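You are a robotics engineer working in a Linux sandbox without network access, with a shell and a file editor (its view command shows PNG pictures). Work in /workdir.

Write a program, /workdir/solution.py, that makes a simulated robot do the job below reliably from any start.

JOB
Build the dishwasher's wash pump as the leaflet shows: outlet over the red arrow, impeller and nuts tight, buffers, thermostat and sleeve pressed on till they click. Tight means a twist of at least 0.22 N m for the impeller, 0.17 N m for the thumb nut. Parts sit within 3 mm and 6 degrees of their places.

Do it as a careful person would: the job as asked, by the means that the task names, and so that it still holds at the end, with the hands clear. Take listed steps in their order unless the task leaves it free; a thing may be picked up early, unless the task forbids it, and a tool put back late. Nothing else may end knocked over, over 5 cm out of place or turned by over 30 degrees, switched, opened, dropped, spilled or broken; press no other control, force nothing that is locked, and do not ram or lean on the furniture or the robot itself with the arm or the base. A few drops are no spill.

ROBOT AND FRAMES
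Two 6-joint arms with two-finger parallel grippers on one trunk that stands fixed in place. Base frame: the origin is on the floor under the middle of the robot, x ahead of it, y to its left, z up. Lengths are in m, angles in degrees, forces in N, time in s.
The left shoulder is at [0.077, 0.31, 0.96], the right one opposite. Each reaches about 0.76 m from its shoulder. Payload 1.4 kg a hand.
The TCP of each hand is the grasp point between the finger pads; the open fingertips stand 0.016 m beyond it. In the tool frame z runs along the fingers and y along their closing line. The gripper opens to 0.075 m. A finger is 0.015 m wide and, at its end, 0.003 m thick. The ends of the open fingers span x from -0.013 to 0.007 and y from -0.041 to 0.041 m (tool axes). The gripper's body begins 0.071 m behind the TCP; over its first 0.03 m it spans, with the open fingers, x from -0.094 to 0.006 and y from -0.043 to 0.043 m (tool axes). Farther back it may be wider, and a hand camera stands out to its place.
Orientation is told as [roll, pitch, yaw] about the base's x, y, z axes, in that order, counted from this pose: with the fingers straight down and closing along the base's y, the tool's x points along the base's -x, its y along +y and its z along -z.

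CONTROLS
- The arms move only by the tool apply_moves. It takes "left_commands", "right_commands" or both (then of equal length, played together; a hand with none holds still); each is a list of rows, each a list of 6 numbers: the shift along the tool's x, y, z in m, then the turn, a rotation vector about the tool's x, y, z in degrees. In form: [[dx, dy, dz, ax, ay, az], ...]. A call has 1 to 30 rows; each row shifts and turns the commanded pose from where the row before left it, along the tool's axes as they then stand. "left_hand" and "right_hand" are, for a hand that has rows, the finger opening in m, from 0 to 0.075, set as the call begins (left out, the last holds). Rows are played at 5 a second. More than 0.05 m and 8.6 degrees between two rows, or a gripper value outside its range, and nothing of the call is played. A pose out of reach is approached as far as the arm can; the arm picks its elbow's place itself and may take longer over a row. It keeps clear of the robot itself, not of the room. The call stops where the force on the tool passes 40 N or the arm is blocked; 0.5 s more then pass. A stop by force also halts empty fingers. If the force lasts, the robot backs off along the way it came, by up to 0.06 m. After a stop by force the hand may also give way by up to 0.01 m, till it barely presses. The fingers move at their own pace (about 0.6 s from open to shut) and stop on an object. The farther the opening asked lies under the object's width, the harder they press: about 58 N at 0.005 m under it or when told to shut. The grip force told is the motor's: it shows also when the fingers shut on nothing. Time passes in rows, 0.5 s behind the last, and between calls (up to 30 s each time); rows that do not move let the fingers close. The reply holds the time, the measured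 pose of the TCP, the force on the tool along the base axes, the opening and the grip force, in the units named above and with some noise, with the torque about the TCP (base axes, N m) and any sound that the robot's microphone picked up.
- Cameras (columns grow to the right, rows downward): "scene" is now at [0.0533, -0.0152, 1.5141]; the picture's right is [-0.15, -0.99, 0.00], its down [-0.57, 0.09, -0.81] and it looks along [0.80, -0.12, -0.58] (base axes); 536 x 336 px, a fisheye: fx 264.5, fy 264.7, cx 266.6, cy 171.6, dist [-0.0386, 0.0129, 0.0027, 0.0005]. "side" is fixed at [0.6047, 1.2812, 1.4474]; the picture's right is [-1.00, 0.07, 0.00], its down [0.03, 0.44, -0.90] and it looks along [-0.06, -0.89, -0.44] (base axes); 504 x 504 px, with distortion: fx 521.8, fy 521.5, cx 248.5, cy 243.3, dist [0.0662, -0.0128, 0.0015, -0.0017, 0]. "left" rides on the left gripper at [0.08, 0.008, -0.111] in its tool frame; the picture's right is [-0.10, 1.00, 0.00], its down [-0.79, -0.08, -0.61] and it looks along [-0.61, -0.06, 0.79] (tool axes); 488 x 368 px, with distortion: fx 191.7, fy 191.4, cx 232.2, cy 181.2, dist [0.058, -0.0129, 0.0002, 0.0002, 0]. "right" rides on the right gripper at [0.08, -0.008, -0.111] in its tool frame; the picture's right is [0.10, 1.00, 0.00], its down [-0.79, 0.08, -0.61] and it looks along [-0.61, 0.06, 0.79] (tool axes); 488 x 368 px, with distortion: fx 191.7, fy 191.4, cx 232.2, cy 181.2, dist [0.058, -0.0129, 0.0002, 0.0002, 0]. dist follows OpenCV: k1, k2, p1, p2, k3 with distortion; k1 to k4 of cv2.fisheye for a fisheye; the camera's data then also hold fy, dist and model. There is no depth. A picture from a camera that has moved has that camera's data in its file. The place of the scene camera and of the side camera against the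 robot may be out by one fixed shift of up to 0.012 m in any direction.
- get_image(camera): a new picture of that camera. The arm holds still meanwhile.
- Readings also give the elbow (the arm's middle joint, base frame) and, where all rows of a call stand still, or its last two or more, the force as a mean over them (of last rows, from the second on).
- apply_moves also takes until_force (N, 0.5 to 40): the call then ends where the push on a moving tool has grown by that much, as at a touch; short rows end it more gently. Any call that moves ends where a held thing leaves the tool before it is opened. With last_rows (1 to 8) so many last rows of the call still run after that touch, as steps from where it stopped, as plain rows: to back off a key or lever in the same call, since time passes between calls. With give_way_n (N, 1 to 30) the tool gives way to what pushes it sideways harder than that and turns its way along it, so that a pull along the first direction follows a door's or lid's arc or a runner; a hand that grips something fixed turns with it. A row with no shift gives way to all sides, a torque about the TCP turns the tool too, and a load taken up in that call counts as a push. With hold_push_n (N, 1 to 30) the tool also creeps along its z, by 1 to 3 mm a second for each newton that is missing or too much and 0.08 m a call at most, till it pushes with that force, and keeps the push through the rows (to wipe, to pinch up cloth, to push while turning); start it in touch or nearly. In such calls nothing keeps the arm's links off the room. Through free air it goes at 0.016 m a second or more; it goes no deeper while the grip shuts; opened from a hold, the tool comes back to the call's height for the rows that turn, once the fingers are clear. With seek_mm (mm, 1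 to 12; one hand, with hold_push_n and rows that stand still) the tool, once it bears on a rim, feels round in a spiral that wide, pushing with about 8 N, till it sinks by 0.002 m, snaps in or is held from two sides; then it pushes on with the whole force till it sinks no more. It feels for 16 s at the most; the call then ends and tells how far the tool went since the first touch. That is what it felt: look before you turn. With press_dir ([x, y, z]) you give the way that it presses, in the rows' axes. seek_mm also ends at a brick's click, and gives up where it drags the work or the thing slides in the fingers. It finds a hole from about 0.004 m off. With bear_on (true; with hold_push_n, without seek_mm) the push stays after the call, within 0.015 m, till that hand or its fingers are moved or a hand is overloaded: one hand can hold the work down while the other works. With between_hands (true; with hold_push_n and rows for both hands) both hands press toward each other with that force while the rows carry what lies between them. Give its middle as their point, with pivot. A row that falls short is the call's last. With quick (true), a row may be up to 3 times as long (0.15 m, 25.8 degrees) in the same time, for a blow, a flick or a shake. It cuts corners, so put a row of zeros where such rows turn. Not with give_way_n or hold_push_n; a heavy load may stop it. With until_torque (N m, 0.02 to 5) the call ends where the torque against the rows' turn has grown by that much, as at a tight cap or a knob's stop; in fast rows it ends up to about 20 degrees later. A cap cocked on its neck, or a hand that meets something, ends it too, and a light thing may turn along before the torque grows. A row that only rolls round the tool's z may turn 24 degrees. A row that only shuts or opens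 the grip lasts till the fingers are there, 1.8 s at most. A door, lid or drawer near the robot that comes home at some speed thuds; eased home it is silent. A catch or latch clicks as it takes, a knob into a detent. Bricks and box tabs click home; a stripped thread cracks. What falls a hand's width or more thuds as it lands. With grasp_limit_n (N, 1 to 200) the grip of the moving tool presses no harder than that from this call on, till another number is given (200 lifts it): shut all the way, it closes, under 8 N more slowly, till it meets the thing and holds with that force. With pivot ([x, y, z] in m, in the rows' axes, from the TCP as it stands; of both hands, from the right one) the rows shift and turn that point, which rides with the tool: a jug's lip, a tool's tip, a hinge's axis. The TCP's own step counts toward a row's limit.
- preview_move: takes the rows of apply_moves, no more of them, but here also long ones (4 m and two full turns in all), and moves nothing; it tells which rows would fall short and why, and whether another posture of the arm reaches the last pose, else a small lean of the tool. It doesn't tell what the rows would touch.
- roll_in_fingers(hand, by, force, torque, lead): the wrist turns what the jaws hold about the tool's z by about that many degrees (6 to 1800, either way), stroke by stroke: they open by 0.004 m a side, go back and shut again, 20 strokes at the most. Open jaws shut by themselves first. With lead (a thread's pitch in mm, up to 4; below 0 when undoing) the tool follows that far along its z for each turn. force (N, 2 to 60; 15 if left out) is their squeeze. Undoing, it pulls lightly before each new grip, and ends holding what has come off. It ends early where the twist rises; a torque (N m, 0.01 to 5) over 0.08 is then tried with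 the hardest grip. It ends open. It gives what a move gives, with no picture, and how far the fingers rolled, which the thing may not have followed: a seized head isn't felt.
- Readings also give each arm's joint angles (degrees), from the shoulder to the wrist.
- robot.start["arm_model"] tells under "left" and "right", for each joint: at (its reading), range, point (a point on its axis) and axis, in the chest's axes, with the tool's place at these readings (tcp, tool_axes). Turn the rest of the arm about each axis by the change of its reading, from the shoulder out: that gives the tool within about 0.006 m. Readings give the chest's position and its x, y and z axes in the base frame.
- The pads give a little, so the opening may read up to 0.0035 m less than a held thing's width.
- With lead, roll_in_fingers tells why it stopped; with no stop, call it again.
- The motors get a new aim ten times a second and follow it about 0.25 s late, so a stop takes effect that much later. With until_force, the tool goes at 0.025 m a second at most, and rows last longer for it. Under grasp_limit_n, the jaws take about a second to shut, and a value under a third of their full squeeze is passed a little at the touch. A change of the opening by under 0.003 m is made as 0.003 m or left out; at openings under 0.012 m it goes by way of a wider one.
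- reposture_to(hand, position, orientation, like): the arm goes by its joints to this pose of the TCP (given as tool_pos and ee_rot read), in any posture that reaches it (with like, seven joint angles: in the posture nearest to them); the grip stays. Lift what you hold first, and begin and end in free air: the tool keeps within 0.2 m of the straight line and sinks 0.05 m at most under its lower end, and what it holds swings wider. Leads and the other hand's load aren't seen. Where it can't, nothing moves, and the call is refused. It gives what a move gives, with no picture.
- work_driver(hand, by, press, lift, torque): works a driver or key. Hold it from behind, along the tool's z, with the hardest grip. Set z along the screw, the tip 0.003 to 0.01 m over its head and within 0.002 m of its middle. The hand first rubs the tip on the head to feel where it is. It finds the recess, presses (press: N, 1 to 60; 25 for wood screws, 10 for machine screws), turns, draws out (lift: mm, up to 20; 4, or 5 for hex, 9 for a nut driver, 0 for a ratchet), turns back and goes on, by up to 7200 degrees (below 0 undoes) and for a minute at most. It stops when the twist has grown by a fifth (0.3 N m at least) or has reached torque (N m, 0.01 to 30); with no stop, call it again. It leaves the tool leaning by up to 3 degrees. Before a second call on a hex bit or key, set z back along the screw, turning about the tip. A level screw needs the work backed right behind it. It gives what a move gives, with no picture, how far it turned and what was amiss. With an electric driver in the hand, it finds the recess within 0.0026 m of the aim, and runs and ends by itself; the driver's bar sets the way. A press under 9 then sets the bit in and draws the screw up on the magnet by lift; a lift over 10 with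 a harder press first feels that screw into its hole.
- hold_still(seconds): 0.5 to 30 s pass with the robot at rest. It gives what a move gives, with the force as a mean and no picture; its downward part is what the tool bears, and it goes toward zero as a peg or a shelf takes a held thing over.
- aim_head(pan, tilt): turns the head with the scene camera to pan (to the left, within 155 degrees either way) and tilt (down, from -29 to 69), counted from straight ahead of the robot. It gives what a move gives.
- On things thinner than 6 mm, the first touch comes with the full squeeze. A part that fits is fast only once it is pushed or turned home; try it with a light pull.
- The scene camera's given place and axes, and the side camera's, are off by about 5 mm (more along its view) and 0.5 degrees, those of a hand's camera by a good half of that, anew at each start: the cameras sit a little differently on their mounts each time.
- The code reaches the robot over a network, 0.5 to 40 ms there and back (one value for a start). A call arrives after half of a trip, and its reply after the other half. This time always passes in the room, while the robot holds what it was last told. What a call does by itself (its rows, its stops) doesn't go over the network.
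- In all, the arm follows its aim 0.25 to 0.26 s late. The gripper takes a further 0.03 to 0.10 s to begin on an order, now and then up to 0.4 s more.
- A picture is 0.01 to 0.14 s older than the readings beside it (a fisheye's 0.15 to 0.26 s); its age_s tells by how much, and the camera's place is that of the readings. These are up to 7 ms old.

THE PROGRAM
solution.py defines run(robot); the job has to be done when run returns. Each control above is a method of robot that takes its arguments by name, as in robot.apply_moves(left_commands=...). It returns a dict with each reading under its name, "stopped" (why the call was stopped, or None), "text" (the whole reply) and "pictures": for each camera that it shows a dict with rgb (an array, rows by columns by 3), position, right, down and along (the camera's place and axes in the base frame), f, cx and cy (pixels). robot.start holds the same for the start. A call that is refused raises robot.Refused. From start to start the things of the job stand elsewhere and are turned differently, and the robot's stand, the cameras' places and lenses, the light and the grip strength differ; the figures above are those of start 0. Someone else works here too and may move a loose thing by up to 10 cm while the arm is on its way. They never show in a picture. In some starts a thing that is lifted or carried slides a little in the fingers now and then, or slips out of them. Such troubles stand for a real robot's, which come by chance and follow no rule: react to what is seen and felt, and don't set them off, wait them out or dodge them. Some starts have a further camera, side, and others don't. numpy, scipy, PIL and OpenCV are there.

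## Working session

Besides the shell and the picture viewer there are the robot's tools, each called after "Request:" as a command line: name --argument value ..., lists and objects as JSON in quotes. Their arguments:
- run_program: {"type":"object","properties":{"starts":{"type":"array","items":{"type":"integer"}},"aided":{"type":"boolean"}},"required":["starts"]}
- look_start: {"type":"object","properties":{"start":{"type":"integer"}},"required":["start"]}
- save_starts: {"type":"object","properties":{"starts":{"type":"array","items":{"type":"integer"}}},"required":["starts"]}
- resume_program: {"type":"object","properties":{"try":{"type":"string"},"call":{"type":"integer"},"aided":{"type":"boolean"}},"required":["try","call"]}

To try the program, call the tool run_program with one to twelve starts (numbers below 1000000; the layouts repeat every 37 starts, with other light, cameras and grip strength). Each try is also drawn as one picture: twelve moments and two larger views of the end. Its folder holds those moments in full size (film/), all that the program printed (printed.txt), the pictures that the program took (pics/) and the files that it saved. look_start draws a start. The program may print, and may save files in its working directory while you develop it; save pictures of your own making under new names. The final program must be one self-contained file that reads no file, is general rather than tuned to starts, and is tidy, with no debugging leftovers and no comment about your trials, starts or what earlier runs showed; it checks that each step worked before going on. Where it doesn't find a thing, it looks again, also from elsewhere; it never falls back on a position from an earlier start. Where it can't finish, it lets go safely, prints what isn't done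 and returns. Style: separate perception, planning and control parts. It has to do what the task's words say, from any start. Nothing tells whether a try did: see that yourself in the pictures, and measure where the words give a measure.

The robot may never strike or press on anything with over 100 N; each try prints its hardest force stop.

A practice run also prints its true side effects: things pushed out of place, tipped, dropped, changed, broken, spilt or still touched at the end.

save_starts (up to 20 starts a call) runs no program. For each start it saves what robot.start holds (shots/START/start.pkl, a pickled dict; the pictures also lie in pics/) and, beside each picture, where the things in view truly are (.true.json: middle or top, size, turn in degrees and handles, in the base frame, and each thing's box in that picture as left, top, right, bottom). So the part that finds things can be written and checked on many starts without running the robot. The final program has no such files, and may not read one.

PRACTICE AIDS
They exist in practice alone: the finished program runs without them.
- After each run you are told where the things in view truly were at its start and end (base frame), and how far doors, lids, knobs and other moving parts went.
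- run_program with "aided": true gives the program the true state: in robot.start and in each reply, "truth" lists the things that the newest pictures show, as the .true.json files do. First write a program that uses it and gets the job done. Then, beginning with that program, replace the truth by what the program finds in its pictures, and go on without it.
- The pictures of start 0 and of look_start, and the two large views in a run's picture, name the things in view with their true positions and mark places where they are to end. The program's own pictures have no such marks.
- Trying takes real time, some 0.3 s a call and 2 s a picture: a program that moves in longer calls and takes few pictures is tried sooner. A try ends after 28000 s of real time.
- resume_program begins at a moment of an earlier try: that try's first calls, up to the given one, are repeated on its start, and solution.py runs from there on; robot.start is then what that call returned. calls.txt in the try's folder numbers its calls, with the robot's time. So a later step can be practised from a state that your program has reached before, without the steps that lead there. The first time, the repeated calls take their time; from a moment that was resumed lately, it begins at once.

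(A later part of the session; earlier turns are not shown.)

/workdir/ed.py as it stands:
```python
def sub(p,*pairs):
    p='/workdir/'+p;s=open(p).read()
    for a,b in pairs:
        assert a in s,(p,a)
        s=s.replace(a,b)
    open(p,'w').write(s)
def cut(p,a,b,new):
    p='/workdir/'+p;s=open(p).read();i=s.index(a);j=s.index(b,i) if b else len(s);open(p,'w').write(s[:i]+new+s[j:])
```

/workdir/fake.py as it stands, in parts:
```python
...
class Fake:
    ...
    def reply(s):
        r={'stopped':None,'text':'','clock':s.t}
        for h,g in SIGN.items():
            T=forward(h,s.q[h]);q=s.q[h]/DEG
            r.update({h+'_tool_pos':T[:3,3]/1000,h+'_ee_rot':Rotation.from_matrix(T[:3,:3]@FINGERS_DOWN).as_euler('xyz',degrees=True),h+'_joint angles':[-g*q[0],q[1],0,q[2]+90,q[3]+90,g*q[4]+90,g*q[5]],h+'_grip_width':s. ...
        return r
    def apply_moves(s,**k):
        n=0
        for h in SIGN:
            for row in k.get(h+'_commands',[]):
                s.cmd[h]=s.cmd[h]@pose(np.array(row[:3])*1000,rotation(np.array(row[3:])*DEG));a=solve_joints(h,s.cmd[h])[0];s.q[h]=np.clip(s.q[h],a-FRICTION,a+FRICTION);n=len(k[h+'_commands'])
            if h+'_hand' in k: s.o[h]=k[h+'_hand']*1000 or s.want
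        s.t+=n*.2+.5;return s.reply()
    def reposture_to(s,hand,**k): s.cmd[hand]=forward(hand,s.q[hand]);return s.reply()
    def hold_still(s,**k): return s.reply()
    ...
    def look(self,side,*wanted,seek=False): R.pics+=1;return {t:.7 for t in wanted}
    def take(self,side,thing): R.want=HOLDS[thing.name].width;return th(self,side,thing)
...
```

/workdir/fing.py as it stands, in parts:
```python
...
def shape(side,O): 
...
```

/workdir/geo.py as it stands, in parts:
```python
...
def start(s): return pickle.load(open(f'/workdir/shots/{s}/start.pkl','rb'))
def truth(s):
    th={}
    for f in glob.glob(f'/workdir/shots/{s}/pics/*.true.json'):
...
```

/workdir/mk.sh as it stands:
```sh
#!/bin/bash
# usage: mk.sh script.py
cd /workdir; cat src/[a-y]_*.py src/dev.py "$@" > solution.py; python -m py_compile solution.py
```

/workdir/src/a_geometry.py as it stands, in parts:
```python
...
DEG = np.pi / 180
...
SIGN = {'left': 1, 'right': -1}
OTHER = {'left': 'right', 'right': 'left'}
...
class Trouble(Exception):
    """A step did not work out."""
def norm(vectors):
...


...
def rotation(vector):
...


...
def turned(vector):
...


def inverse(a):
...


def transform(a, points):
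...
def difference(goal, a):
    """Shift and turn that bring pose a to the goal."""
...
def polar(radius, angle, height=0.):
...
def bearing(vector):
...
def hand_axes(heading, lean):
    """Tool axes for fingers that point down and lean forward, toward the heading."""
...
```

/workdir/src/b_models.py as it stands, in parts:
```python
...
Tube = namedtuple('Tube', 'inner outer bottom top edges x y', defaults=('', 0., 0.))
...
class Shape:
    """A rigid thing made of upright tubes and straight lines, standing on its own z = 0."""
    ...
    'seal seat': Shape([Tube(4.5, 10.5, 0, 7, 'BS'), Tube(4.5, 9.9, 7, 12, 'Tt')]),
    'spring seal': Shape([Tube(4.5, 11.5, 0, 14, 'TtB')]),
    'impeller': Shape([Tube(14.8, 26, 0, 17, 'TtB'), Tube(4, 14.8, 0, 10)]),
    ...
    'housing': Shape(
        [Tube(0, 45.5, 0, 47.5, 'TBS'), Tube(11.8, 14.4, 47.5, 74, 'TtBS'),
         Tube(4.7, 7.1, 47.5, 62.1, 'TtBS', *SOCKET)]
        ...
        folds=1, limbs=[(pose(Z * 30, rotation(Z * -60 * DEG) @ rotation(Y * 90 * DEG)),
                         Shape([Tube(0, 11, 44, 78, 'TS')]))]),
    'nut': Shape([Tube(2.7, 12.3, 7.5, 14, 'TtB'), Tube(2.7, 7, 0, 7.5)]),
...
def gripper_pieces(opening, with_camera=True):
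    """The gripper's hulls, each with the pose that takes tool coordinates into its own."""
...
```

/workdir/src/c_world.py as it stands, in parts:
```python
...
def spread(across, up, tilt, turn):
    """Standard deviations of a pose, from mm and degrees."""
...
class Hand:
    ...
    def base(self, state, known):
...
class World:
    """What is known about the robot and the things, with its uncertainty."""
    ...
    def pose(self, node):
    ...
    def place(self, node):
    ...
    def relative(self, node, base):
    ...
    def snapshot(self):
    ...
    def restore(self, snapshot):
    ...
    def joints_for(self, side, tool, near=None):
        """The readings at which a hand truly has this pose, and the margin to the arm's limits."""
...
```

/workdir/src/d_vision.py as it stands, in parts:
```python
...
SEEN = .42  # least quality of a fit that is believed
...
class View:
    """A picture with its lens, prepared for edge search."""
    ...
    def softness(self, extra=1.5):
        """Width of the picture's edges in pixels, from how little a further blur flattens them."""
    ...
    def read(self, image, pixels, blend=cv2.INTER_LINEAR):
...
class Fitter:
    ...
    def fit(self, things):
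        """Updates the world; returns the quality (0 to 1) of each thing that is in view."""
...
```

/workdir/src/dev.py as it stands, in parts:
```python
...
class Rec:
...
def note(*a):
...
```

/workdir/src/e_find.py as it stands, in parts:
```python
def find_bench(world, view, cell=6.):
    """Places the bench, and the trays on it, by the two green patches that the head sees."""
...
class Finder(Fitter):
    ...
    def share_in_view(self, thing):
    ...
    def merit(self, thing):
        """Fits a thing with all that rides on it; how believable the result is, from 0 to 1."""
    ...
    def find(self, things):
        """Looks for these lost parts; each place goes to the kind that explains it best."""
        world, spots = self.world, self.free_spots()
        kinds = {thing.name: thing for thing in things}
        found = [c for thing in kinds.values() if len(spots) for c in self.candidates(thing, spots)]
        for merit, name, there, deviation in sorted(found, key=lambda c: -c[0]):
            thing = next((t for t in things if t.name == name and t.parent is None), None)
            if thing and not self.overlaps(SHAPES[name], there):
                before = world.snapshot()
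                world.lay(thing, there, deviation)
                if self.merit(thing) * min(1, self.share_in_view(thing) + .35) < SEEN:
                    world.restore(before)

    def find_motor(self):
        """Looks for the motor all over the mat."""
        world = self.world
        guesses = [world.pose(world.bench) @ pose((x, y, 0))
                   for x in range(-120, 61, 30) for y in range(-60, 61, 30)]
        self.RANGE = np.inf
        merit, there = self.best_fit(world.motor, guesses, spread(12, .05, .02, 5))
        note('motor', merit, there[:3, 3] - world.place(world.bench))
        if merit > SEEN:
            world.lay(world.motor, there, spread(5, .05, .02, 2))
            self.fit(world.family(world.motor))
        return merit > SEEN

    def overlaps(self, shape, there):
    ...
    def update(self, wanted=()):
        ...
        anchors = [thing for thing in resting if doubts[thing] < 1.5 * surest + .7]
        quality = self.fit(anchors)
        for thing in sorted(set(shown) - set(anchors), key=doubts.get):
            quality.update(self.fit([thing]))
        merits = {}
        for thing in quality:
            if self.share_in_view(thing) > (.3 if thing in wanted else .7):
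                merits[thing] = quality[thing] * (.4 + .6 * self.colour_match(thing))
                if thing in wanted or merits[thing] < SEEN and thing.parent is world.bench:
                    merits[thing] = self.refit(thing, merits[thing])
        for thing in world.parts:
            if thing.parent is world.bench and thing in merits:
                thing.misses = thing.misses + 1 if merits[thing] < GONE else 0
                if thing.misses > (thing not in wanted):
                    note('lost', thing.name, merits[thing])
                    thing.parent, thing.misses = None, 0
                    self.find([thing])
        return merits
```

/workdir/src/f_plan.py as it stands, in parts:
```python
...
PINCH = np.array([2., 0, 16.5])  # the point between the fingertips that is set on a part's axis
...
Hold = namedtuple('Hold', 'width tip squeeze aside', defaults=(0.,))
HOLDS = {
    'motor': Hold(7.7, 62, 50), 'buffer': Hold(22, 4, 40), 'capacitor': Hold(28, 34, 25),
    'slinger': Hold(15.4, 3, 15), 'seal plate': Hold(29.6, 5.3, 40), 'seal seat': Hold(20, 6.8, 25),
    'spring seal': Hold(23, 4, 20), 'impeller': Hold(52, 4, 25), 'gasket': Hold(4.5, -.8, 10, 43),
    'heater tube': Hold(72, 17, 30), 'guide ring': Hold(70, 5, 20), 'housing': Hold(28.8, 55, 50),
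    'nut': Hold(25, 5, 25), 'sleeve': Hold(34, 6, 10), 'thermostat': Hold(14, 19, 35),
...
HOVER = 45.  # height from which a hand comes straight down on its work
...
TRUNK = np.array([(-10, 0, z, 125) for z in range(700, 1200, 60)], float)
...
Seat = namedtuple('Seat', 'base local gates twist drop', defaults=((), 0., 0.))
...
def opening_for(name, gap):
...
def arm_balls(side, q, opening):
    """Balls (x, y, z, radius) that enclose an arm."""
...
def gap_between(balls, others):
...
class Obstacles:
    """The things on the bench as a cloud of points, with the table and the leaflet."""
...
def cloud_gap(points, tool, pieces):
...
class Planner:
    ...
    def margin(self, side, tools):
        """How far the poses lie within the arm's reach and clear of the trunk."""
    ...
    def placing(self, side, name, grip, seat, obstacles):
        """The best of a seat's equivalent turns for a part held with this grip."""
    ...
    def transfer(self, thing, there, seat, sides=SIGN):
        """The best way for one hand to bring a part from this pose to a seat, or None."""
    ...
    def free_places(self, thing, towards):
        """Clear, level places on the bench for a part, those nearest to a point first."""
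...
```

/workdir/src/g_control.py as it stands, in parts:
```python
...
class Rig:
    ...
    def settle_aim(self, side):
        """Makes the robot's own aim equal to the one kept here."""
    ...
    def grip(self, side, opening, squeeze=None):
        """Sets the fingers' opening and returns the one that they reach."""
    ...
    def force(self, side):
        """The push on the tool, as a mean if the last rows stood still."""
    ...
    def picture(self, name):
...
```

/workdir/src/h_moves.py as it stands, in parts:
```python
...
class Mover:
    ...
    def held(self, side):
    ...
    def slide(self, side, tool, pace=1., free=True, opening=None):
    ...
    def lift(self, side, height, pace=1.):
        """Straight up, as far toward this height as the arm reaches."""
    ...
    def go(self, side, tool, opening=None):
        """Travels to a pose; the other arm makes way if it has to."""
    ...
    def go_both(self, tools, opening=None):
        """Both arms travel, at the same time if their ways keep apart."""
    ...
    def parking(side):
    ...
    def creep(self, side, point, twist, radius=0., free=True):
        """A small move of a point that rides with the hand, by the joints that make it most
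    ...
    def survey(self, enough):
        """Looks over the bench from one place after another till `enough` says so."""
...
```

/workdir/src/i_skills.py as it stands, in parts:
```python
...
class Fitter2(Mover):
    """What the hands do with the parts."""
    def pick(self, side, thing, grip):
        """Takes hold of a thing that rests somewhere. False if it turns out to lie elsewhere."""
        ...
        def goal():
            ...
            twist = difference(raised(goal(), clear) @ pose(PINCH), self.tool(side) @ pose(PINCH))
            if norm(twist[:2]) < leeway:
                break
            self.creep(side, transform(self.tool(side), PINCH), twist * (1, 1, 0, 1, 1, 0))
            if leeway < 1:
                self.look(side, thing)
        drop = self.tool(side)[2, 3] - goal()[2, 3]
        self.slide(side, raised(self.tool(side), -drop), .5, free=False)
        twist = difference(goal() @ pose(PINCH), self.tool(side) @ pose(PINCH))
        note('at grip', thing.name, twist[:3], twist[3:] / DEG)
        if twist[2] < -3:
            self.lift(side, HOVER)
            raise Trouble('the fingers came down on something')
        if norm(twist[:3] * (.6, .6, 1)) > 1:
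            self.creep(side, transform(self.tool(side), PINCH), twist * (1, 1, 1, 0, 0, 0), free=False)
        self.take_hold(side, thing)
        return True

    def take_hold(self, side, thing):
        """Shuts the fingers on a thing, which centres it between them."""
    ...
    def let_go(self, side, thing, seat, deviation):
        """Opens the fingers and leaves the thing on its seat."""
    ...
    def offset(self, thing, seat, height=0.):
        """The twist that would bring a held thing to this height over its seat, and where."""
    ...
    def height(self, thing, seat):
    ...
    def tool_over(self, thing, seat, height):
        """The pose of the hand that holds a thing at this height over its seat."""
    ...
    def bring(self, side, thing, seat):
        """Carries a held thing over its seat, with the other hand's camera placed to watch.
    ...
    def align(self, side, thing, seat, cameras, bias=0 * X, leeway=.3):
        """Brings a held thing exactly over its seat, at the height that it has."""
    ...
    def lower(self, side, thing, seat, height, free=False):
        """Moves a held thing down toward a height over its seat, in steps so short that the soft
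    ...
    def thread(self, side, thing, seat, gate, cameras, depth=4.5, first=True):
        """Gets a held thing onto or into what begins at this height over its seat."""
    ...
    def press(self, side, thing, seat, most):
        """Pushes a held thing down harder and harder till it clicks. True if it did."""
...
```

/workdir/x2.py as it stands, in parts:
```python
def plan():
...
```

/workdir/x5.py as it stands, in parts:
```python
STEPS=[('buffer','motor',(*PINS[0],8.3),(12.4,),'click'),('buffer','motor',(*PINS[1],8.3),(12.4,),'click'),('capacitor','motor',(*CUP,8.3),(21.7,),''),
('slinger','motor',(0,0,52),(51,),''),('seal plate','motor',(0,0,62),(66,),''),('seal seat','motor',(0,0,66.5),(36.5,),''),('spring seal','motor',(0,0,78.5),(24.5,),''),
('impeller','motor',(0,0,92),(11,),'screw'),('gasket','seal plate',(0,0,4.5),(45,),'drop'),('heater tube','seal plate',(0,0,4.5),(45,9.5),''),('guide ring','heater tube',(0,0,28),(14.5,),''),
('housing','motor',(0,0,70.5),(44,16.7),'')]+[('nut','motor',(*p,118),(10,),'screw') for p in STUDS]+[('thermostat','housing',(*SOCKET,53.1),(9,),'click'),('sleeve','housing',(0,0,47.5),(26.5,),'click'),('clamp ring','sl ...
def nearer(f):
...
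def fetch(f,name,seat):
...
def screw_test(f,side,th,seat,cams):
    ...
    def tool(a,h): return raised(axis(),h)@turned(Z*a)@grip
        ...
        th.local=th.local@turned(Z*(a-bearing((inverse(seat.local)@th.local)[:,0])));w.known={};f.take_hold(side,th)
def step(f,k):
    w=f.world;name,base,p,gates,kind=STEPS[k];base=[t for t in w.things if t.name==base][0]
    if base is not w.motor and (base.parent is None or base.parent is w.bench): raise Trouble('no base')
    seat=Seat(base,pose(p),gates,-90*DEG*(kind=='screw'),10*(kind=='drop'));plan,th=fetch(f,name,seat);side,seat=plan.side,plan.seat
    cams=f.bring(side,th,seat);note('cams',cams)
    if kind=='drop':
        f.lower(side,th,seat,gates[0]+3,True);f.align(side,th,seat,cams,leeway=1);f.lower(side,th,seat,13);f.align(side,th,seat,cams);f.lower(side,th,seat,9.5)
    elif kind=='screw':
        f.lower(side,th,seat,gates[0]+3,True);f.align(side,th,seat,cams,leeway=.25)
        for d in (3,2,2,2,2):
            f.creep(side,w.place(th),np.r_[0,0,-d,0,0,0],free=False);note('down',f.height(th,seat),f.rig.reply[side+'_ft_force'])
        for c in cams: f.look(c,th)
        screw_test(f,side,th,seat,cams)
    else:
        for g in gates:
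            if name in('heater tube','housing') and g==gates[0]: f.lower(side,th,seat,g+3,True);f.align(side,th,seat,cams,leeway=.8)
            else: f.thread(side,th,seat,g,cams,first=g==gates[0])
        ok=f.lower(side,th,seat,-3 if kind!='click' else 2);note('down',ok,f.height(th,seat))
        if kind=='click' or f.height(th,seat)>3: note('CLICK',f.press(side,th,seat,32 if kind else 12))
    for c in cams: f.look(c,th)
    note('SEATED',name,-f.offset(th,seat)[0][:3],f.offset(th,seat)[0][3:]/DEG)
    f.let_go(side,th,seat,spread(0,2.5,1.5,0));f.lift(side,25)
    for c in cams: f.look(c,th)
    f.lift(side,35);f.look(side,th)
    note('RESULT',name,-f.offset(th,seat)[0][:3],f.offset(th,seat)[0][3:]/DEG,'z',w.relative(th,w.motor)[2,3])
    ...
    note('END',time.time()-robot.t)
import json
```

View /workdir/v/a.png

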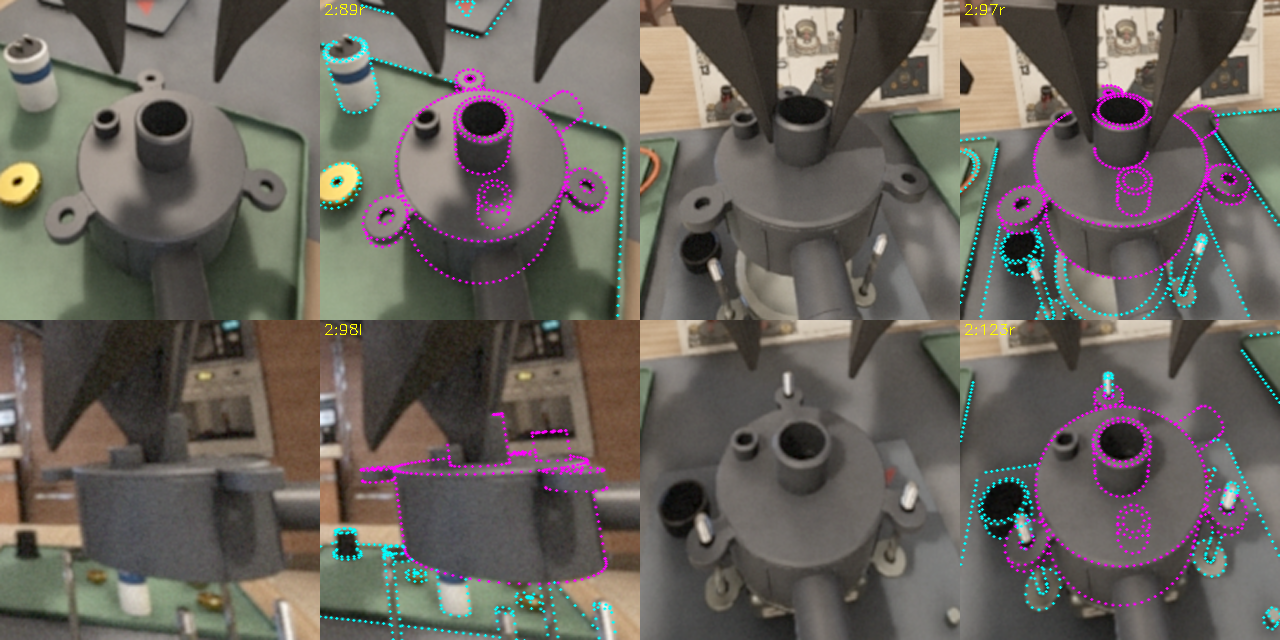

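```bash
cd /workdir; export OMP_NUM_THREADS=1 OPENBLAS_NUM_THREADS=1; cat > t1.py <<'E'
from lib import *
R=[]
for s in range(37):
    st=start(s);w=World(st);o=[]
    for h in SIGN:
        v=View(st['pictures'][h],w.cameras[h]);g=v.rgb.mean(2);o+=[v.softness(),np.median(abs(g-cv2.blur(g,(3,3)))),g.mean()]
    m=[t for t in truth(s) if t['name']=='wash motor'][0]['centre']
    R.append((max(o[0],o[3])+.2*max(o[1],o[4]),s,np.round(o,2),m))
for r in sorted(R,key=lambda r:r[0])[:10]+sorted(R,key=lambda r:r[0])[-5:]: print(*r[1:])
E
python t1.py; cat pl1.py | head -30
```

```text
15 [ 0.97  0.67 98.29  0.89  0.81 93.4 ] [0.57, -0.08, 0.804]
9 [  0.92   1.07  96.24   0.87   1.15 139.42] [0.57, 0.07, 0.804]
3 [  0.93   1.3   97.92   0.91   0.85 110.61] [0.57, 0.07, 0.804]
0 [  0.84   1.11 100.39   0.98   1.    80.07] [0.52, 0.07, 0.804]
4 [  0.93   1.07 101.98   1.     0.93 106.61] [0.52, -0.03, 0.804]
7 [ 0.95  0.89 90.94  0.77  1.37 94.69] [0.52, 0.12, 0.804]
29 [  0.88   1.74  94.04   0.76   1.33 115.59] [0.574, 0.063, 0.804]
21 [ 0.9   1.67 89.51  0.82  1.3  87.7 ] [0.47, -0.03, 0.804]
19 [  0.84   1.52 107.44   0.93   0.56 110.14] [0.57, -0.03, 0.804]
13 [  0.91   1.7  107.72   0.82   1.26 118.69] [0.52, 0.02, 0.804]
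11 [ 1.23  1.41 98.79  1.21  0.93 99.34] [0.52, -0.03, 0.804]
2 [  1.21   1.56 130.87   1.03   0.93 103.36] [0.47, -0.03, 0.804]
35 [ 1.25  1.41 96.61  0.9   1.37 91.76] [0.52, 0.12, 0.804]
20 [  0.77   1.11 123.23   1.26   1.41 119.66] [0.574, 0.056, 0.804]
12 [  1.26   0.74  96.85   0.77   1.59 103.48] [0.52, 0.07, 0.804]
from lib import *
def virtual(m,shift):
    w=World(start(0));
    for s in SIGN: w.joints_moved(s,solve_joints(s,pose((250,600*SIGN[s],1000),hand_axes(40*DEG*SIGN[s],15*DEG)))[0],np.zeros(6),75)
    w.put(w.bench,None,pose((*m,740)),np.zeros(6))
    for t in w.trays: w.put(t,w.bench,pose(TRAYS[t.name]),np.zeros(6))
    w.put(w.motor,w.bench,pose((*shift,0)),np.zeros(6))
    N={'buffer':[(-50,-310),(-125,-390)],'capacitor':[(-52,-202)],'slinger':[(-125,380)],'seal plate':[(68,345)],'seal seat':[(-125,330)],'spring seal':[(-125,278)],'impeller':[(-112,210)],'gasket':[(88,218)],'heater tube':[(-47,360)],'guide ring':[(-32,255)],'housing':[(68,-240.5)],'nut':[(-125,-220),(-125,-270),(-96,-485)],'sleeve':[(98,-378)],'thermostat':[(-22,-254)],'clamp ring':[(18,-375)]}
    for t in w.parts:
        w.put(t,w.bench,pose((*N[t.name].pop(),4))@(resting_ways(t.name)[0][2 if t.name=='thermostat' else 0]),np.zeros(6))
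    return w
S=[('buffer',(*PINS[0],8.3),(12.4,),0),('buffer',(*PINS[1],8.3),(12.4,),0),('capacitor',(*CUP,8.3),(22,),0),('slinger',(0,0,52),(51,),0),('seal plate',(0,0,62),(66,),0),('seal seat',(0,0,66.5),(36,),0),('spring seal',(0,0,78.5),(25,),0),('impeller',(0,0,92),(11,),-90),('gasket',(0,0,76.5),(30,),0),('heater tube',(0,0,66.5),(40,),0),('guide ring',(0,0,94.5),(15,),0),('housing',(0,0,70.5),(45,),0)]+[('nut',(*p,118),(10,),-90) for p in STUDS]+[('thermostat',(*SOCKET,123.6),(9,),0),('sleeve',(0,0,118),(27,),0),('clamp ring',(0,0,122),(36,),0)]
if __name__=='__main__':
  for m,sh in eval(sys.argv[1]):
    w=virtual(m,sh);P=Planner(w);out=[];t0=time.time()
    for n,p,g,tw in S:
        t=[t for t in w.parts if t.name==n and t.parent is w.bench][0];seat=Seat(w.motor,pose(p),g,tw*DEG)
        pl=P.transfer(t,w.pose(t),seat);txt=n[:6]+':'
        if not pl:
            d=P.detour(t,seat)
            if d:
                w.put(t,w.bench,d.seat.local,np.zeros(6));pl=P.transfer(t,w.pose(t),seat);txt+=f'via({d.side[0]},{w.place(t)[0]:.0f},{w.place(t)[1]:.0f})'
        if pl:
            T=w.pose(w.motor)@pl.seat.local@pl.grip;txt+=f'{pl.side[0]} s{pl.score:.0f} l{np.arccos(-T[2,2])/DEG:.0f} h{bearing(T[:3,1])/DEG-90:.0f}'
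        else: txt+='NONE'
        out.append(txt);w.put(t,w.motor,pose(p),np.zeros(6))
    print(m,sh,round(time.time()-t0),' | '.join(out),flush=True)
```

```bash
cd /workdir; export OMP_NUM_THREADS=1 OPENBLAS_NUM_THREADS=1; cat > t1.py <<'E'
from ed import *
cut('src/i_skills.py',"        twist = difference(goal() @ pose(PINCH), self.tool(side) @ pose(PINCH))\n        note('at grip'","        self.take_hold(side, thing)",
"""        for _ in range(3):
            twist = difference(goal() @ pose(PINCH), self.tool(side) @ pose(PINCH))
            note('at grip', thing.name, twist[:3], twist[3:] / DEG)
            if norm(twist[:3] * (.6, .6, 1)) < 1:
                break
            self.creep(side, transform(self.tool(side), PINCH), twist * (1, 1, 1, 0, 0, 0), free=False)
        if twist[2] < -3:
            self.lift(side, HOVER)
            raise Trouble('the fingers came down on something')
""")
sub('src/e_find.py',("""                if self.merit(thing) * min(1, self.share_in_view(thing) + .35) < SEEN:
                    world.restore(before)
""","""                if self.merit(thing) * min(1, self.share_in_view(thing) + .35) < SEEN:
                    world.restore(before)
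                elif name == 'housing':
                    self.check_outlet(thing)

    def check_outlet(self, housing):
        \"\"\"Only the outlet and the socket tell apart the three ways that the housing's lugs fit.\"\"\"
        world, local, before = self.world, housing.local, self.world.snapshot()
        merits = []
        for turn in (0, 120, 240):
            housing.local, world.known = local @ turned(Z * turn * DEG), {}
            merits.append(self.merit(housing))
            world.restore(before)
        note('outlet', np.array(merits))
        housing.local, world.known = local @ turned(Z * np.argmax(merits) * 120 * DEG), {}
"""),
("""                if thing in wanted or merits[thing] < SEEN and thing.parent is world.bench:
""","""                if thing in wanted and thing.name == 'housing' and thing.parent is world.bench:
                    self.check_outlet(thing)
                if thing in wanted or merits[thing] < SEEN and thing.parent is world.bench:
"""))
sub('src/b_models.py',("""[Tube(0, 45.5, 0, 47.5, 'TBS'), Tube(11.8""","""[Tube(0, 44, 0, 44, 'BS'), Tube(0, 45.5, 44, 47.5, 'T'), Tube(11.8"""),("Tube(0, 11, 44, 78, 'TS')","Tube(0, 12.5, 44, 78, 'TS')"),
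("Shape([Tube(4.5, 11.5, 0, 14, 'TtB')])","Shape([Tube(4.5, 11.5, 12, 14, 'Tt'), Tube(4.5, 10.5, 0, 12)])"))
s=open('x5.py').read()
open('xc.py','w').write(s[:s.index('def step(')].replace("(0,0,28),(14.5,)","(0,0,22.5),(14.5,)")+'import json\n')
E
python t1.py; cat > x6.py <<'E'
def seek(f,side,force,width,th=None,seat=None):
    rig=f.rig;down=f.tool(side)[:3,:3].T@-Z;t0=rig.reply['clock'];kw=dict(seek_mm=width) if width else {}
    r=rig.take(rig.robot.apply_moves(**{side+'_commands':[[0.]*6]*(2 if width else 15)},hold_push_n=force,press_dir=down.tolist(),**kw))
    note('SEEK',force,width,'t',r['clock']-t0,{k:v for k,v in r.items() if not k.startswith(('left','right','chest','head','text','clock','pictures'))},rig.force(side),f.offset(th,seat)[0][:3],f.offset(th,seat)[0][3:]/DEG)
    rig.settle_aim(side);note('after settle',rig.force(side),f.offset(th,seat)[0][:3])
def step(f,k):
    w=f.world;name,base,p,gates,kind=STEPS[k];base=[t for t in w.things if t.name==base][0]
    if base is not w.motor and (base.parent is None or base.parent is w.bench): raise Trouble('no base')
    seat=Seat(base,pose(p),gates,-90*DEG*(kind=='screw'),10*(kind=='drop'));plan,th=fetch(f,name,seat);side,seat=plan.side,plan.seat
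    cams=f.bring(side,th,seat);note('cams',cams)
    if kind=='drop':
        f.lower(side,th,seat,gates[0]+3,True);f.align(side,th,seat,cams,leeway=1);f.lower(side,th,seat,13);f.align(side,th,seat,cams);f.lower(side,th,seat,9.5)
    elif kind=='screw':
        f.lower(side,th,seat,gates[0]+3,True);f.align(side,th,seat,cams,leeway=.4)
        for d in (3,2,2,2,2):
            f.creep(side,w.place(th),np.r_[0,0,-d,0,0,0],free=False);note('down',f.height(th,seat),f.rig.reply[side+'_ft_force'])
        for c in cams: f.look(c,th)
        screw_test(f,side,th,seat,cams)
    elif name in ('seal plate','heater tube','guide ring','housing','clamp ring'):
        for g in gates:
            if name in('heater tube','housing') and g==gates[0]: f.lower(side,th,seat,g+3,True);f.align(side,th,seat,cams,leeway=.8)
            else: f.thread(side,th,seat,g,cams,first=g==gates[0])
        ok=f.lower(side,th,seat,-3);note('down',ok,f.height(th,seat))
    else:
        f.lower(side,th,seat,gates[0]+4,True);f.align(side,th,seat,cams,leeway=.6)
        seek(f,side,8,4,th,seat)
        for c in cams: f.look(c,th)
        if kind=='click': note('CLICK',f.press(side,th,seat,28))
        else: ok=f.lower(side,th,seat,-3);note('down',ok,f.height(th,seat))
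    for c in cams: f.look(c,th)
    note('SEATED',name,-f.offset(th,seat)[0][:3],f.offset(th,seat)[0][3:]/DEG)
    f.let_go(side,th,seat,spread(0,2.5,1.5,0));f.lift(side,25)
    for c in cams: f.look(c,th)
    f.lift(side,35);f.look(side,th)
    note('RESULT',name,-f.offset(th,seat)[0][:3],f.offset(th,seat)[0][3:]/DEG,'z',w.relative(th,w.motor)[2,3])
def showpose(f,side,th,az,el,rng):
    w=f.world;o=OTHER[side];hand=w.hands[side];best=(-9,None);d=max(72,2.3*np.hypot(min(th.shape.radius,50),th.shape.height/2))
    front=transform(inverse(th.local),(100,0,0));a=bearing(front)+az*DEG;eye=th.shape.middle+d*polar(np.cos(el*DEG),a,np.sin(el*DEG));cam=w.cameras[o].local
    for k in range(2500):
        T=pose((rng.uniform(300,460),rng.uniform(-70,70),rng.uniform(930,1080)),hand_axes(rng.uniform(-90,10)*DEG*SIGN[side],rng.uniform(10,110)*DEG)@rotation(Z*rng.uniform(-110,110)*DEG))
        q,m=w.joints_for(side,T)
        if m<8: continue
        E=transform(T@th.local,eye);M=transform(T@th.local,th.shape.middle);z=(M-E)/d;x=np.cross(z,rng.normal(size=3));x/=norm(x)
        V=pose(E,np.c_[x,np.cross(z,x),z]@rotation(X*rng.uniform(-20,0)*DEG))@inverse(cam);q2,m2=w.joints_for(o,V)
        if m2<8 or V[2,3]<920: continue
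        g=gap_between(arm_balls(side,q,hand.opening),np.r_[arm_balls(o,q2,75),TRUNK]);g2=gap_between(arm_balls(o,q2,75)[12:],TRUNK)
        if g<17 or g2<15 or cloud_gap(transform(T@th.local,th.shape.cloud),V,gripper_pieces(75))<15: continue
        sc=-norm(q-hand.q)-norm(q2-w.hands[o].q)
        if sc>best[0]: best=sc,(T,V)
    return best[1]
def tour(f,name):
    w=f.world;rng=np.random.default_rng(0);f.survey(lambda:[p for p in w.parts if p.name==name and p.parent is w.bench])
    th=min([p for p in w.parts if p.name==name and p.parent is w.bench],key=lambda p:abs(w.place(p)[1]));seat=Seat(w.bench,th.local);plan=f.planner.transfer(th,w.pose(th),seat);side=plan.side;o=OTHER[side]
    if not f.pick(side,th,plan.grip): raise Trouble('pick')
    seat=Seat(w.bench,w.relative(th,w.bench))
    if name in('slinger','sleeve','buffer'):
        for n in (2,4,6,10,20,HOLDS[name].squeeze):
            f.rig.grip(side,opening_for(name,4));wd=f.rig.grip(side,0,n);f.rig.picture(side);note('SQUEEZE',name,n,wd,f.rig.reply[side+'_finger_force'])
    f.lift(side,60);f.look(side,th)
    for az,el in ((0,-8),(180,-45),(150,15)):
        r=showpose(f,side,th,az,el,rng) or showpose(f,side,th,180-az,el,rng)
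        if not r: note('no pose',az,el);continue
        back=r[1]@pose(-Z*50)
        if f.planner.margin(o,[back])<2: back=r[1]
        f.go_both({side:r[0],o:back},None);f.slide(o,r[1]);f.look(side,th);f.look(o,th);note('SHOW',name,az,el);f.slide(o,back)
    f.go_both({side:f.tool_over(th,seat,25),o:f.parking(o)});f.look(side,th);f.lower(side,th,seat,-1.);f.let_go(side,th,seat,spread(0,.2,.3,0));f.lift(side,HOVER)
def run(robot):
    robot=Rec(robot);f=Fitter2(robot);w=f.world;s=int(os.getcwd().split('start')[-1])
    todo=json.load(open('/workdir/todo.json')).get(str(s),list(range(18)));HOLDS['slinger']=Hold(15.4,3,3)
    try:
        f.find_bench();f.survey(lambda:all(p.parent for p in w.parts))
        if not isinstance(todo[0],str): nearer(f)
        for k in todo:
            note('STEP',k,time.time()-robot.t)
            try: tour(f,k) if isinstance(k,str) else step(f,k)
            except Trouble as e:
                note('TROUBLE',e)
                for side in SIGN:
                    th=f.held(side)
                    if th:
                        f.lift(side,50);sp=next(f.planner.free_places(th,(350,300*SIGN[side],0)));seat=Seat(w.bench,inverse(w.pose(w.bench))@pose(sp));seat=f.planner.placing(side,th.name,inverse(th.local),seat,Obstacles(w))[1] or seat
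                        f.go(side,f.tool_over(th,seat,15));f.lower(side,th,seat,-1.5);f.let_go(side,th,seat,spread(0,.2,.3,0));f.lift(side,HOVER)
    except Exception: note(traceback.format_exc())
    note('END',time.time()-robot.t)
E
cat > todo.json <<'E'
{"999":["slinger","nut","housing","thermostat"],"4":["slinger","spring seal","seal seat","impeller","guide ring","heater tube"],"21":["buffer","nut","sleeve","clamp ring","capacitor","thermostat","housing"],"3":[0,1,2],"15":[3,4,5,6],"7":[4,9,11,15,16,17,12]}
E
cat xc.py x6.py > tmp/x.py; time python fake.py tmp/x.py "(520,20)"; grep -E "SHOW|TROUBLE|no pose|Error|File" tmp/start999/notes.txt; sed -i 's/^    def reposture_to/    def get_image(s,**k): return {"pictures":s.start["pictures"]}\n    def reposture_to/' fake.py
```

```text
7.200000000000001 2
  File "<string>", line 129, in run
  File "<string>", line 112, in tour
  File "/workdir/src/g_control.py", line 124, in picture
  File "/workdir/src/dev.py", line 10, in call
AttributeError: 'Fake' object has no attribute 'get_image'
real	0m1.272s
user	0m1.137s
sys	0m0.057s
```

```bash
cd /workdir; export OMP_NUM_THREADS=1 OPENBLAS_NUM_THREADS=1; time python fake.py tmp/x.py "(520,20)"; grep -E "SHOW|TROUBLE|no pose|Error|File" tmp/start999/notes.txt
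```

```text
144.2 28
  26   27.6 SHOW slinger 0 -8
  30   38.2 SHOW slinger 180 -45
  34   47.6 SHOW slinger 150 15
  48   72.8 SHOW nut 0 -8
  52   85.6 SHOW nut 180 -45
  57  105.5 SHOW nut 150 15
  69  127.5 no pose 0 -8
  69  127.5 no pose 180 -45
  69  127.5 no pose 150 15
  79  139.1 no pose 0 -8
  79  139.1 no pose 180 -45
  79  139.1 no pose 150 15
real	0m38.764s
user	0m38.542s
sys	0m0.073s
```

```bash
cd /workdir; export OMP_NUM_THREADS=1 OPENBLAS_NUM_THREADS=1; python - <<'E'
from ed import *
sub('x6.py',("def showpose(f,side,th,az,el,rng):","def showpose(f,side,th,az,el,rng,far=1):"),("d=max(72,","d=far*max(72,"),("r=showpose(f,side,th,az,el,rng) or showpose(f,side,th,180-az,el,rng)","r=showpose(f,side,th,az,el,rng) or showpose(f,side,th,az,el,rng,1.35) or showpose(f,side,th,180-az,el,rng,1.35)"),("front=transform(inverse(th.local),(100,0,0));","front=transform(inverse(th.local),(100,0,0) if th.name!='thermostat' else (0,0,100));"),("((0,-8),(180,-45),(150,15))","((0,-8),(180,-45),(150,15)) if name!='thermostat' else ((0,-8),(30,-40))"))
E
sed -i 's/"999":\["slinger","nut",/"999":[/' todo.json; cat xc.py x6.py > tmp/x.py; time python fake.py tmp/x.py "(520,20)"; grep -E "SHOW|TROUBLE|no pose|Error|File" tmp/start999/notes.txt; ./mk.sh xc.py x6.py
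```

```text
46.0 12
   5    8.3 no pose 0 -8
   7   13.9 SHOW housing 180 -45
   8   15.2 no pose 150 15
  18   30.4 no pose 0 -8
  20   36.2 SHOW thermostat 30 -40
real	0m22.808s
user	0m22.713s
sys	0m0.037s
```

Request:
run_program --starts '[4,21,3,15,7]'

```text
start 4: the program ran to its end; ended at 358 s after 239 calls; force stops 0; side effects: none; picture: runs/011_start4/film.png
truly, at the start (base frame, m): wash motor middle [0.52, -0.03, 0.804], turned -90.0 degrees; slinger ring middle [0.395, 0.35, 0.748], turned -90.0 degrees; seal plate middle [0.598, 0.315, 0.751], turned -90.0 degrees; seal seat middle [0.395, 0.3, 0.75], turned -90.0 degrees; spring seal middle [0.395, 0.248, 0.751], turned -90.0 degrees; housing gasket middle [0.608, 0.188, 0.754], turned -90.0 degrees; heater tube middle [0.473, 0.33, 0.758], turned -90.0 degrees; guide ring middle [0.488, 0.225, 0.754], turned -90.0 degrees; pump housing middle [0.598, -0.278, 0.781], turned -90.0 degrees; clamp ring middle [0.538, -0.405, 0.75], turned -90.0 degrees; motor capacitor middle [0.468, -0.232, 0.774], turned -90.0 degrees; impeller middle [0.408, 0.18, 0.752], turned -90.0 degrees; thumb nut middle [0.395, -0.25, 0.751], turned -90.0 degrees; thumb nut middle [0.337, -0.288, 0.747], turned -72.0 degrees; thumb nut middle [0.436, -0.28, 0.751], turned -164.0 degrees; thermostat middle [0.372, -0.429, 0.751], turned 36.0 degrees
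truly, at the end (base frame, m): wash motor middle [0.52, -0.03, 0.804], turned -90.0 degrees; slinger ring middle [0.395, 0.35, 0.749], turned -98.0 degrees; seal plate middle [0.598, 0.315, 0.751], turned -90.0 degrees; seal seat middle [0.395, 0.3, 0.75], turned -102.0 degrees; spring seal middle [0.392, 0.248, 0.751], turned -90.0 degrees; housing gasket middle [0.608, 0.188, 0.754], turned -90.0 degrees; heater tube middle [0.477, 0.33, 0.758], turned -94.0 degrees; guide ring middle [0.487, 0.227, 0.754], turned -89.0 degrees; pump housing middle [0.598, -0.278, 0.781], turned -90.0 degrees; clamp ring middle [0.538, -0.405, 0.75], turned -90.0 degrees; motor capacitor middle [0.468, -0.232, 0.774], turned -90.0 degrees; impeller middle [0.409, 0.179, 0.753], turned -90.0 degrees; thumb nut middle [0.395, -0.25, 0.751], turned -90.0 degrees; thumb nut middle [0.337, -0.288, 0.747], turned -72.0 degrees; thumb nut middle [0.436, -0.28, 0.751], turned -164.0 degrees; thermostat middle [0.372, -0.429, 0.751], turned 36.0 degrees

start 21: the program ran to its end; ended at 362 s after 205 calls; force stops 0; side effects: none; picture: runs/011_start21/film.png
truly, at the start (base frame, m): wash motor middle [0.47, -0.03, 0.804], turned -90.0 degrees; slinger ring middle [0.345, 0.35, 0.748], turned -90.0 degrees; seal plate middle [0.548, 0.315, 0.751], turned -90.0 degrees; seal seat middle [0.305, 0.275, 0.751], turned -46.0 degrees; spring seal middle [0.345, 0.248, 0.751], turned -90.0 degrees; housing gasket middle [0.558, 0.188, 0.754], turned -90.0 degrees; heater tube middle [0.423, 0.33, 0.758], turned -90.0 degrees; guide ring middle [0.438, 0.225, 0.754], turned -90.0 degrees; pump housing middle [0.548, -0.278, 0.781], turned -90.0 degrees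; clamp ring middle [0.488, -0.405, 0.75], turned -90.0 degrees; motor capacitor middle [0.418, -0.232, 0.774], turned -90.0 degrees; impeller middle [0.358, 0.18, 0.752], turned -90.0 degrees; thumb nut middle [0.345, -0.25, 0.751], turned -90.0 degrees; thumb nut middle [0.319, -0.295, 0.751], turned 140.0 degrees; thumb nut middle [0.29, -0.366, 0.747], turned 165.0 degrees; thermostat middle [0.288, -0.436, 0.747], turned 30.0 degrees
truly, at the end (base frame, m): wash motor middle [0.47, -0.03, 0.804], turned -90.0 degrees; slinger ring middle [0.345, 0.35, 0.748], turned -90.0 degrees; seal plate middle [0.548, 0.315, 0.751], turned -90.0 degrees; seal seat middle [0.305, 0.275, 0.751], turned -46.0 degrees; spring seal middle [0.345, 0.248, 0.751], turned -90.0 degrees; housing gasket middle [0.558, 0.188, 0.754], turned -90.0 degrees; heater tube middle [0.423, 0.33, 0.758], turned -90.0 degrees; guide ring middle [0.438, 0.225, 0.754], turned -90.0 degrees; pump housing middle [0.548, -0.278, 0.781], turned -90.0 degrees; clamp ring middle [0.487, -0.405, 0.75], turned -90.0 degrees; motor capacitor middle [0.418, -0.231, 0.774], turned -88.0 degrees; impeller middle [0.358, 0.18, 0.752], turned -90.0 degrees; thumb nut middle [0.344, -0.251, 0.751], turned -91.0 degrees; thumb nut middle [0.319, -0.295, 0.751], turned 140.0 degrees; thumb nut middle [0.29, -0.366, 0.747], turned 165.0 degrees; thermostat middle [0.288, -0.439, 0.747], turned -59.0 degrees

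start 3: the program ran to its end; ended at 232 s after 164 calls; force stops 1, the hardest at 42 N; side effects: none; picture: runs/011_start3/film.png
truly, at the start (base frame, m): wash motor middle [0.57, 0.07, 0.804], turned -90.0 degrees; slinger ring middle [0.445, 0.45, 0.748], turned -90.0 degrees; seal plate middle [0.648, 0.415, 0.751], turned -90.0 degrees; seal seat middle [0.445, 0.4, 0.75], turned -90.0 degrees; spring seal middle [0.445, 0.348, 0.751], turned -90.0 degrees; housing gasket middle [0.658, 0.288, 0.754], turned -90.0 degrees; heater tube middle [0.523, 0.43, 0.758], turned -90.0 degrees; guide ring middle [0.538, 0.325, 0.754], turned -90.0 degrees; pump housing middle [0.648, -0.178, 0.781], turned -90.0 degrees; clamp ring middle [0.421, -0.375, 0.746], turned -54.0 degrees; motor capacitor middle [0.518, -0.132, 0.774], turned -90.0 degrees; impeller middle [0.458, 0.28, 0.752], turned -90.0 degrees; thumb nut middle [0.445, -0.15, 0.751], turned -90.0 degrees; thumb nut middle [0.39, -0.305, 0.747], turned 105.0 degrees; thumb nut middle [0.434, -0.196, 0.751], turned -70.0 degrees; thermostat middle [0.568, -0.208, 0.751], turned -91.0 degrees
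truly, at the end (base frame, m): wash motor middle [0.463, 0.03, 0.804], turned -86.0 degrees; slinger ring middle [0.445, 0.45, 0.748], turned -90.0 degrees; seal plate middle [0.648, 0.415, 0.751], turned -90.0 degrees; seal seat middle [0.445, 0.4, 0.75], turned -90.0 degrees; spring seal middle [0.445, 0.348, 0.751], turned -90.0 degrees; housing gasket middle [0.658, 0.288, 0.754], turned -90.0 degrees; heater tube middle [0.523, 0.43, 0.758], turned -90.0 degrees; guide ring middle [0.538, 0.325, 0.754], turned -90.0 degrees; pump housing middle [0.648, -0.178, 0.781], turned -90.0 degrees; clamp ring middle [0.421, -0.375, 0.746], turned -54.0 degrees; motor capacitor middle [0.498, 0.115, 0.779], turned -71.0 degrees; impeller middle [0.458, 0.28, 0.752], turned -90.0 degrees; thumb nut middle [0.445, -0.15, 0.751], turned -90.0 degrees; thumb nut middle [0.39, -0.305, 0.747], turned 105.0 degrees; thumb nut middle [0.434, -0.196, 0.751], turned -70.0 degrees; thermostat middle [0.566, -0.209, 0.751], turned -175.0 degrees

start 15: the program ran to its end; ended at 196 s after 171 calls; force stops 0; side effects: none; picture: runs/011_start15/film.png
truly, at the start (base frame, m): wash motor middle [0.57, -0.08, 0.804], turned -90.0 degrees; slinger ring middle [0.445, 0.3, 0.748], turned -90.0 degrees; seal plate middle [0.648, 0.265, 0.751], turned -90.0 degrees; seal seat middle [0.445, 0.25, 0.75], turned -90.0 degrees; spring seal middle [0.445, 0.198, 0.751], turned -90.0 degrees; housing gasket middle [0.658, 0.138, 0.754], turned -90.0 degrees; heater tube middle [0.523, 0.28, 0.758], turned -90.0 degrees; guide ring middle [0.538, 0.175, 0.754], turned -90.0 degrees; pump housing middle [0.648, -0.328, 0.781], turned -90.0 degrees; clamp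 ring middle [0.588, -0.455, 0.75], turned -90.0 degrees; motor capacitor middle [0.518, -0.282, 0.774], turned -90.0 degrees; impeller middle [0.458, 0.13, 0.752], turned -90.0 degrees; thumb nut middle [0.445, -0.3, 0.751], turned -90.0 degrees; thumb nut middle [0.474, -0.565, 0.747], turned -146.0 degrees; thumb nut middle [0.39, -0.379, 0.747], turned 99.0 degrees; thermostat middle [0.548, -0.334, 0.751], turned 146.0 degrees
truly, at the end (base frame, m): wash motor middle [0.462, -0.038, 0.804], turned -95.0 degrees; slinger ring middle [0.479, -0.051, 0.796], turned -129.0 degrees; seal plate middle [0.473, -0.039, 0.809], turned -95.0 degrees; seal seat middle [0.463, -0.038, 0.813], turned -123.0 degrees; spring seal middle [0.464, -0.04, 0.844], turned -104.0 degrees; housing gasket middle [0.658, 0.138, 0.754], turned -90.0 degrees; heater tube middle [0.523, 0.28, 0.758], turned -90.0 degrees; guide ring middle [0.538, 0.175, 0.754], turned -90.0 degrees; pump housing middle [0.648, -0.328, 0.781], turned -90.0 degrees; clamp ring middle [0.588, -0.455, 0.75], turned -90.0 degrees; motor capacitor middle [0.518, -0.282, 0.774], turned -90.0 degrees; impeller middle [0.458, 0.13, 0.753], turned -90.0 degrees; thumb nut middle [0.445, -0.3, 0.751], turned -90.0 degrees; thumb nut middle [0.474, -0.565, 0.747], turned -146.0 degrees; thumb nut middle [0.39, -0.379, 0.747], turned 99.0 degrees; thermostat middle [0.548, -0.334, 0.751], turned 146.0 degrees

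start 7: the program ran to its end; ended at 311 s after 296 calls; force stops 0; side effects: wp sensor is still touched; picture: runs/011_start7/film.png
truly, at the start (base frame, m): wash motor middle [0.52, 0.12, 0.804], turned -90.0 degrees; slinger ring middle [0.359, 0.585, 0.745], turned -102.0 degrees; seal plate middle [0.598, 0.465, 0.751], turned -90.0 degrees; seal seat middle [0.395, 0.45, 0.75], turned -90.0 degrees; spring seal middle [0.395, 0.398, 0.751], turned -90.0 degrees; housing gasket middle [0.608, 0.338, 0.754], turned -90.0 degrees; heater tube middle [0.473, 0.48, 0.758], turned -90.0 degrees; guide ring middle [0.488, 0.375, 0.754], turned -90.0 degrees; pump housing middle [0.598, -0.128, 0.781], turned -90.0 degrees; clamp ring middle [0.538, -0.255, 0.75], turned -90.0 degrees; motor capacitor middle [0.468, -0.082, 0.774], turned -90.0 degrees; impeller middle [0.408, 0.33, 0.752], turned -90.0 degrees; thumb nut middle [0.395, -0.1, 0.751], turned -90.0 degrees; thumb nut middle [0.383, -0.158, 0.751], turned -18.0 degrees; thumb nut middle [0.336, -0.147, 0.747], turned -2.0 degrees; thermostat middle [0.458, -0.345, 0.747], turned -27.0 degrees
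truly, at the end (base frame, m): wash motor middle [0.414, 0.071, 0.804], turned -91.0 degrees; slinger ring middle [0.359, 0.585, 0.745], turned -102.0 degrees; seal plate middle [0.424, 0.071, 0.809], turned -91.0 degrees; seal seat middle [0.395, 0.45, 0.75], turned -90.0 degrees; spring seal middle [0.395, 0.398, 0.751], turned -90.0 degrees; housing gasket middle [0.608, 0.338, 0.754], turned -90.0 degrees; heater tube middle [0.415, 0.071, 0.821], turned -148.0 degrees; guide ring middle [0.488, 0.375, 0.754], turned -90.0 degrees; pump housing middle [0.423, 0.063, 0.844], turned -91.0 degrees; clamp ring middle [0.538, -0.255, 0.75], turned -90.0 degrees; motor capacitor middle [0.468, -0.082, 0.774], turned -90.0 degrees; impeller middle [0.408, 0.33, 0.753], turned -90.0 degrees; thumb nut middle [0.395, -0.1, 0.751], turned -90.0 degrees; thumb nut middle [0.383, -0.158, 0.751], turned -18.0 degrees; thumb nut middle [0.336, -0.147, 0.747], turned -2.0 degrees; thermostat middle [0.381, 0.073, 0.922], turned 171.0 degrees
```

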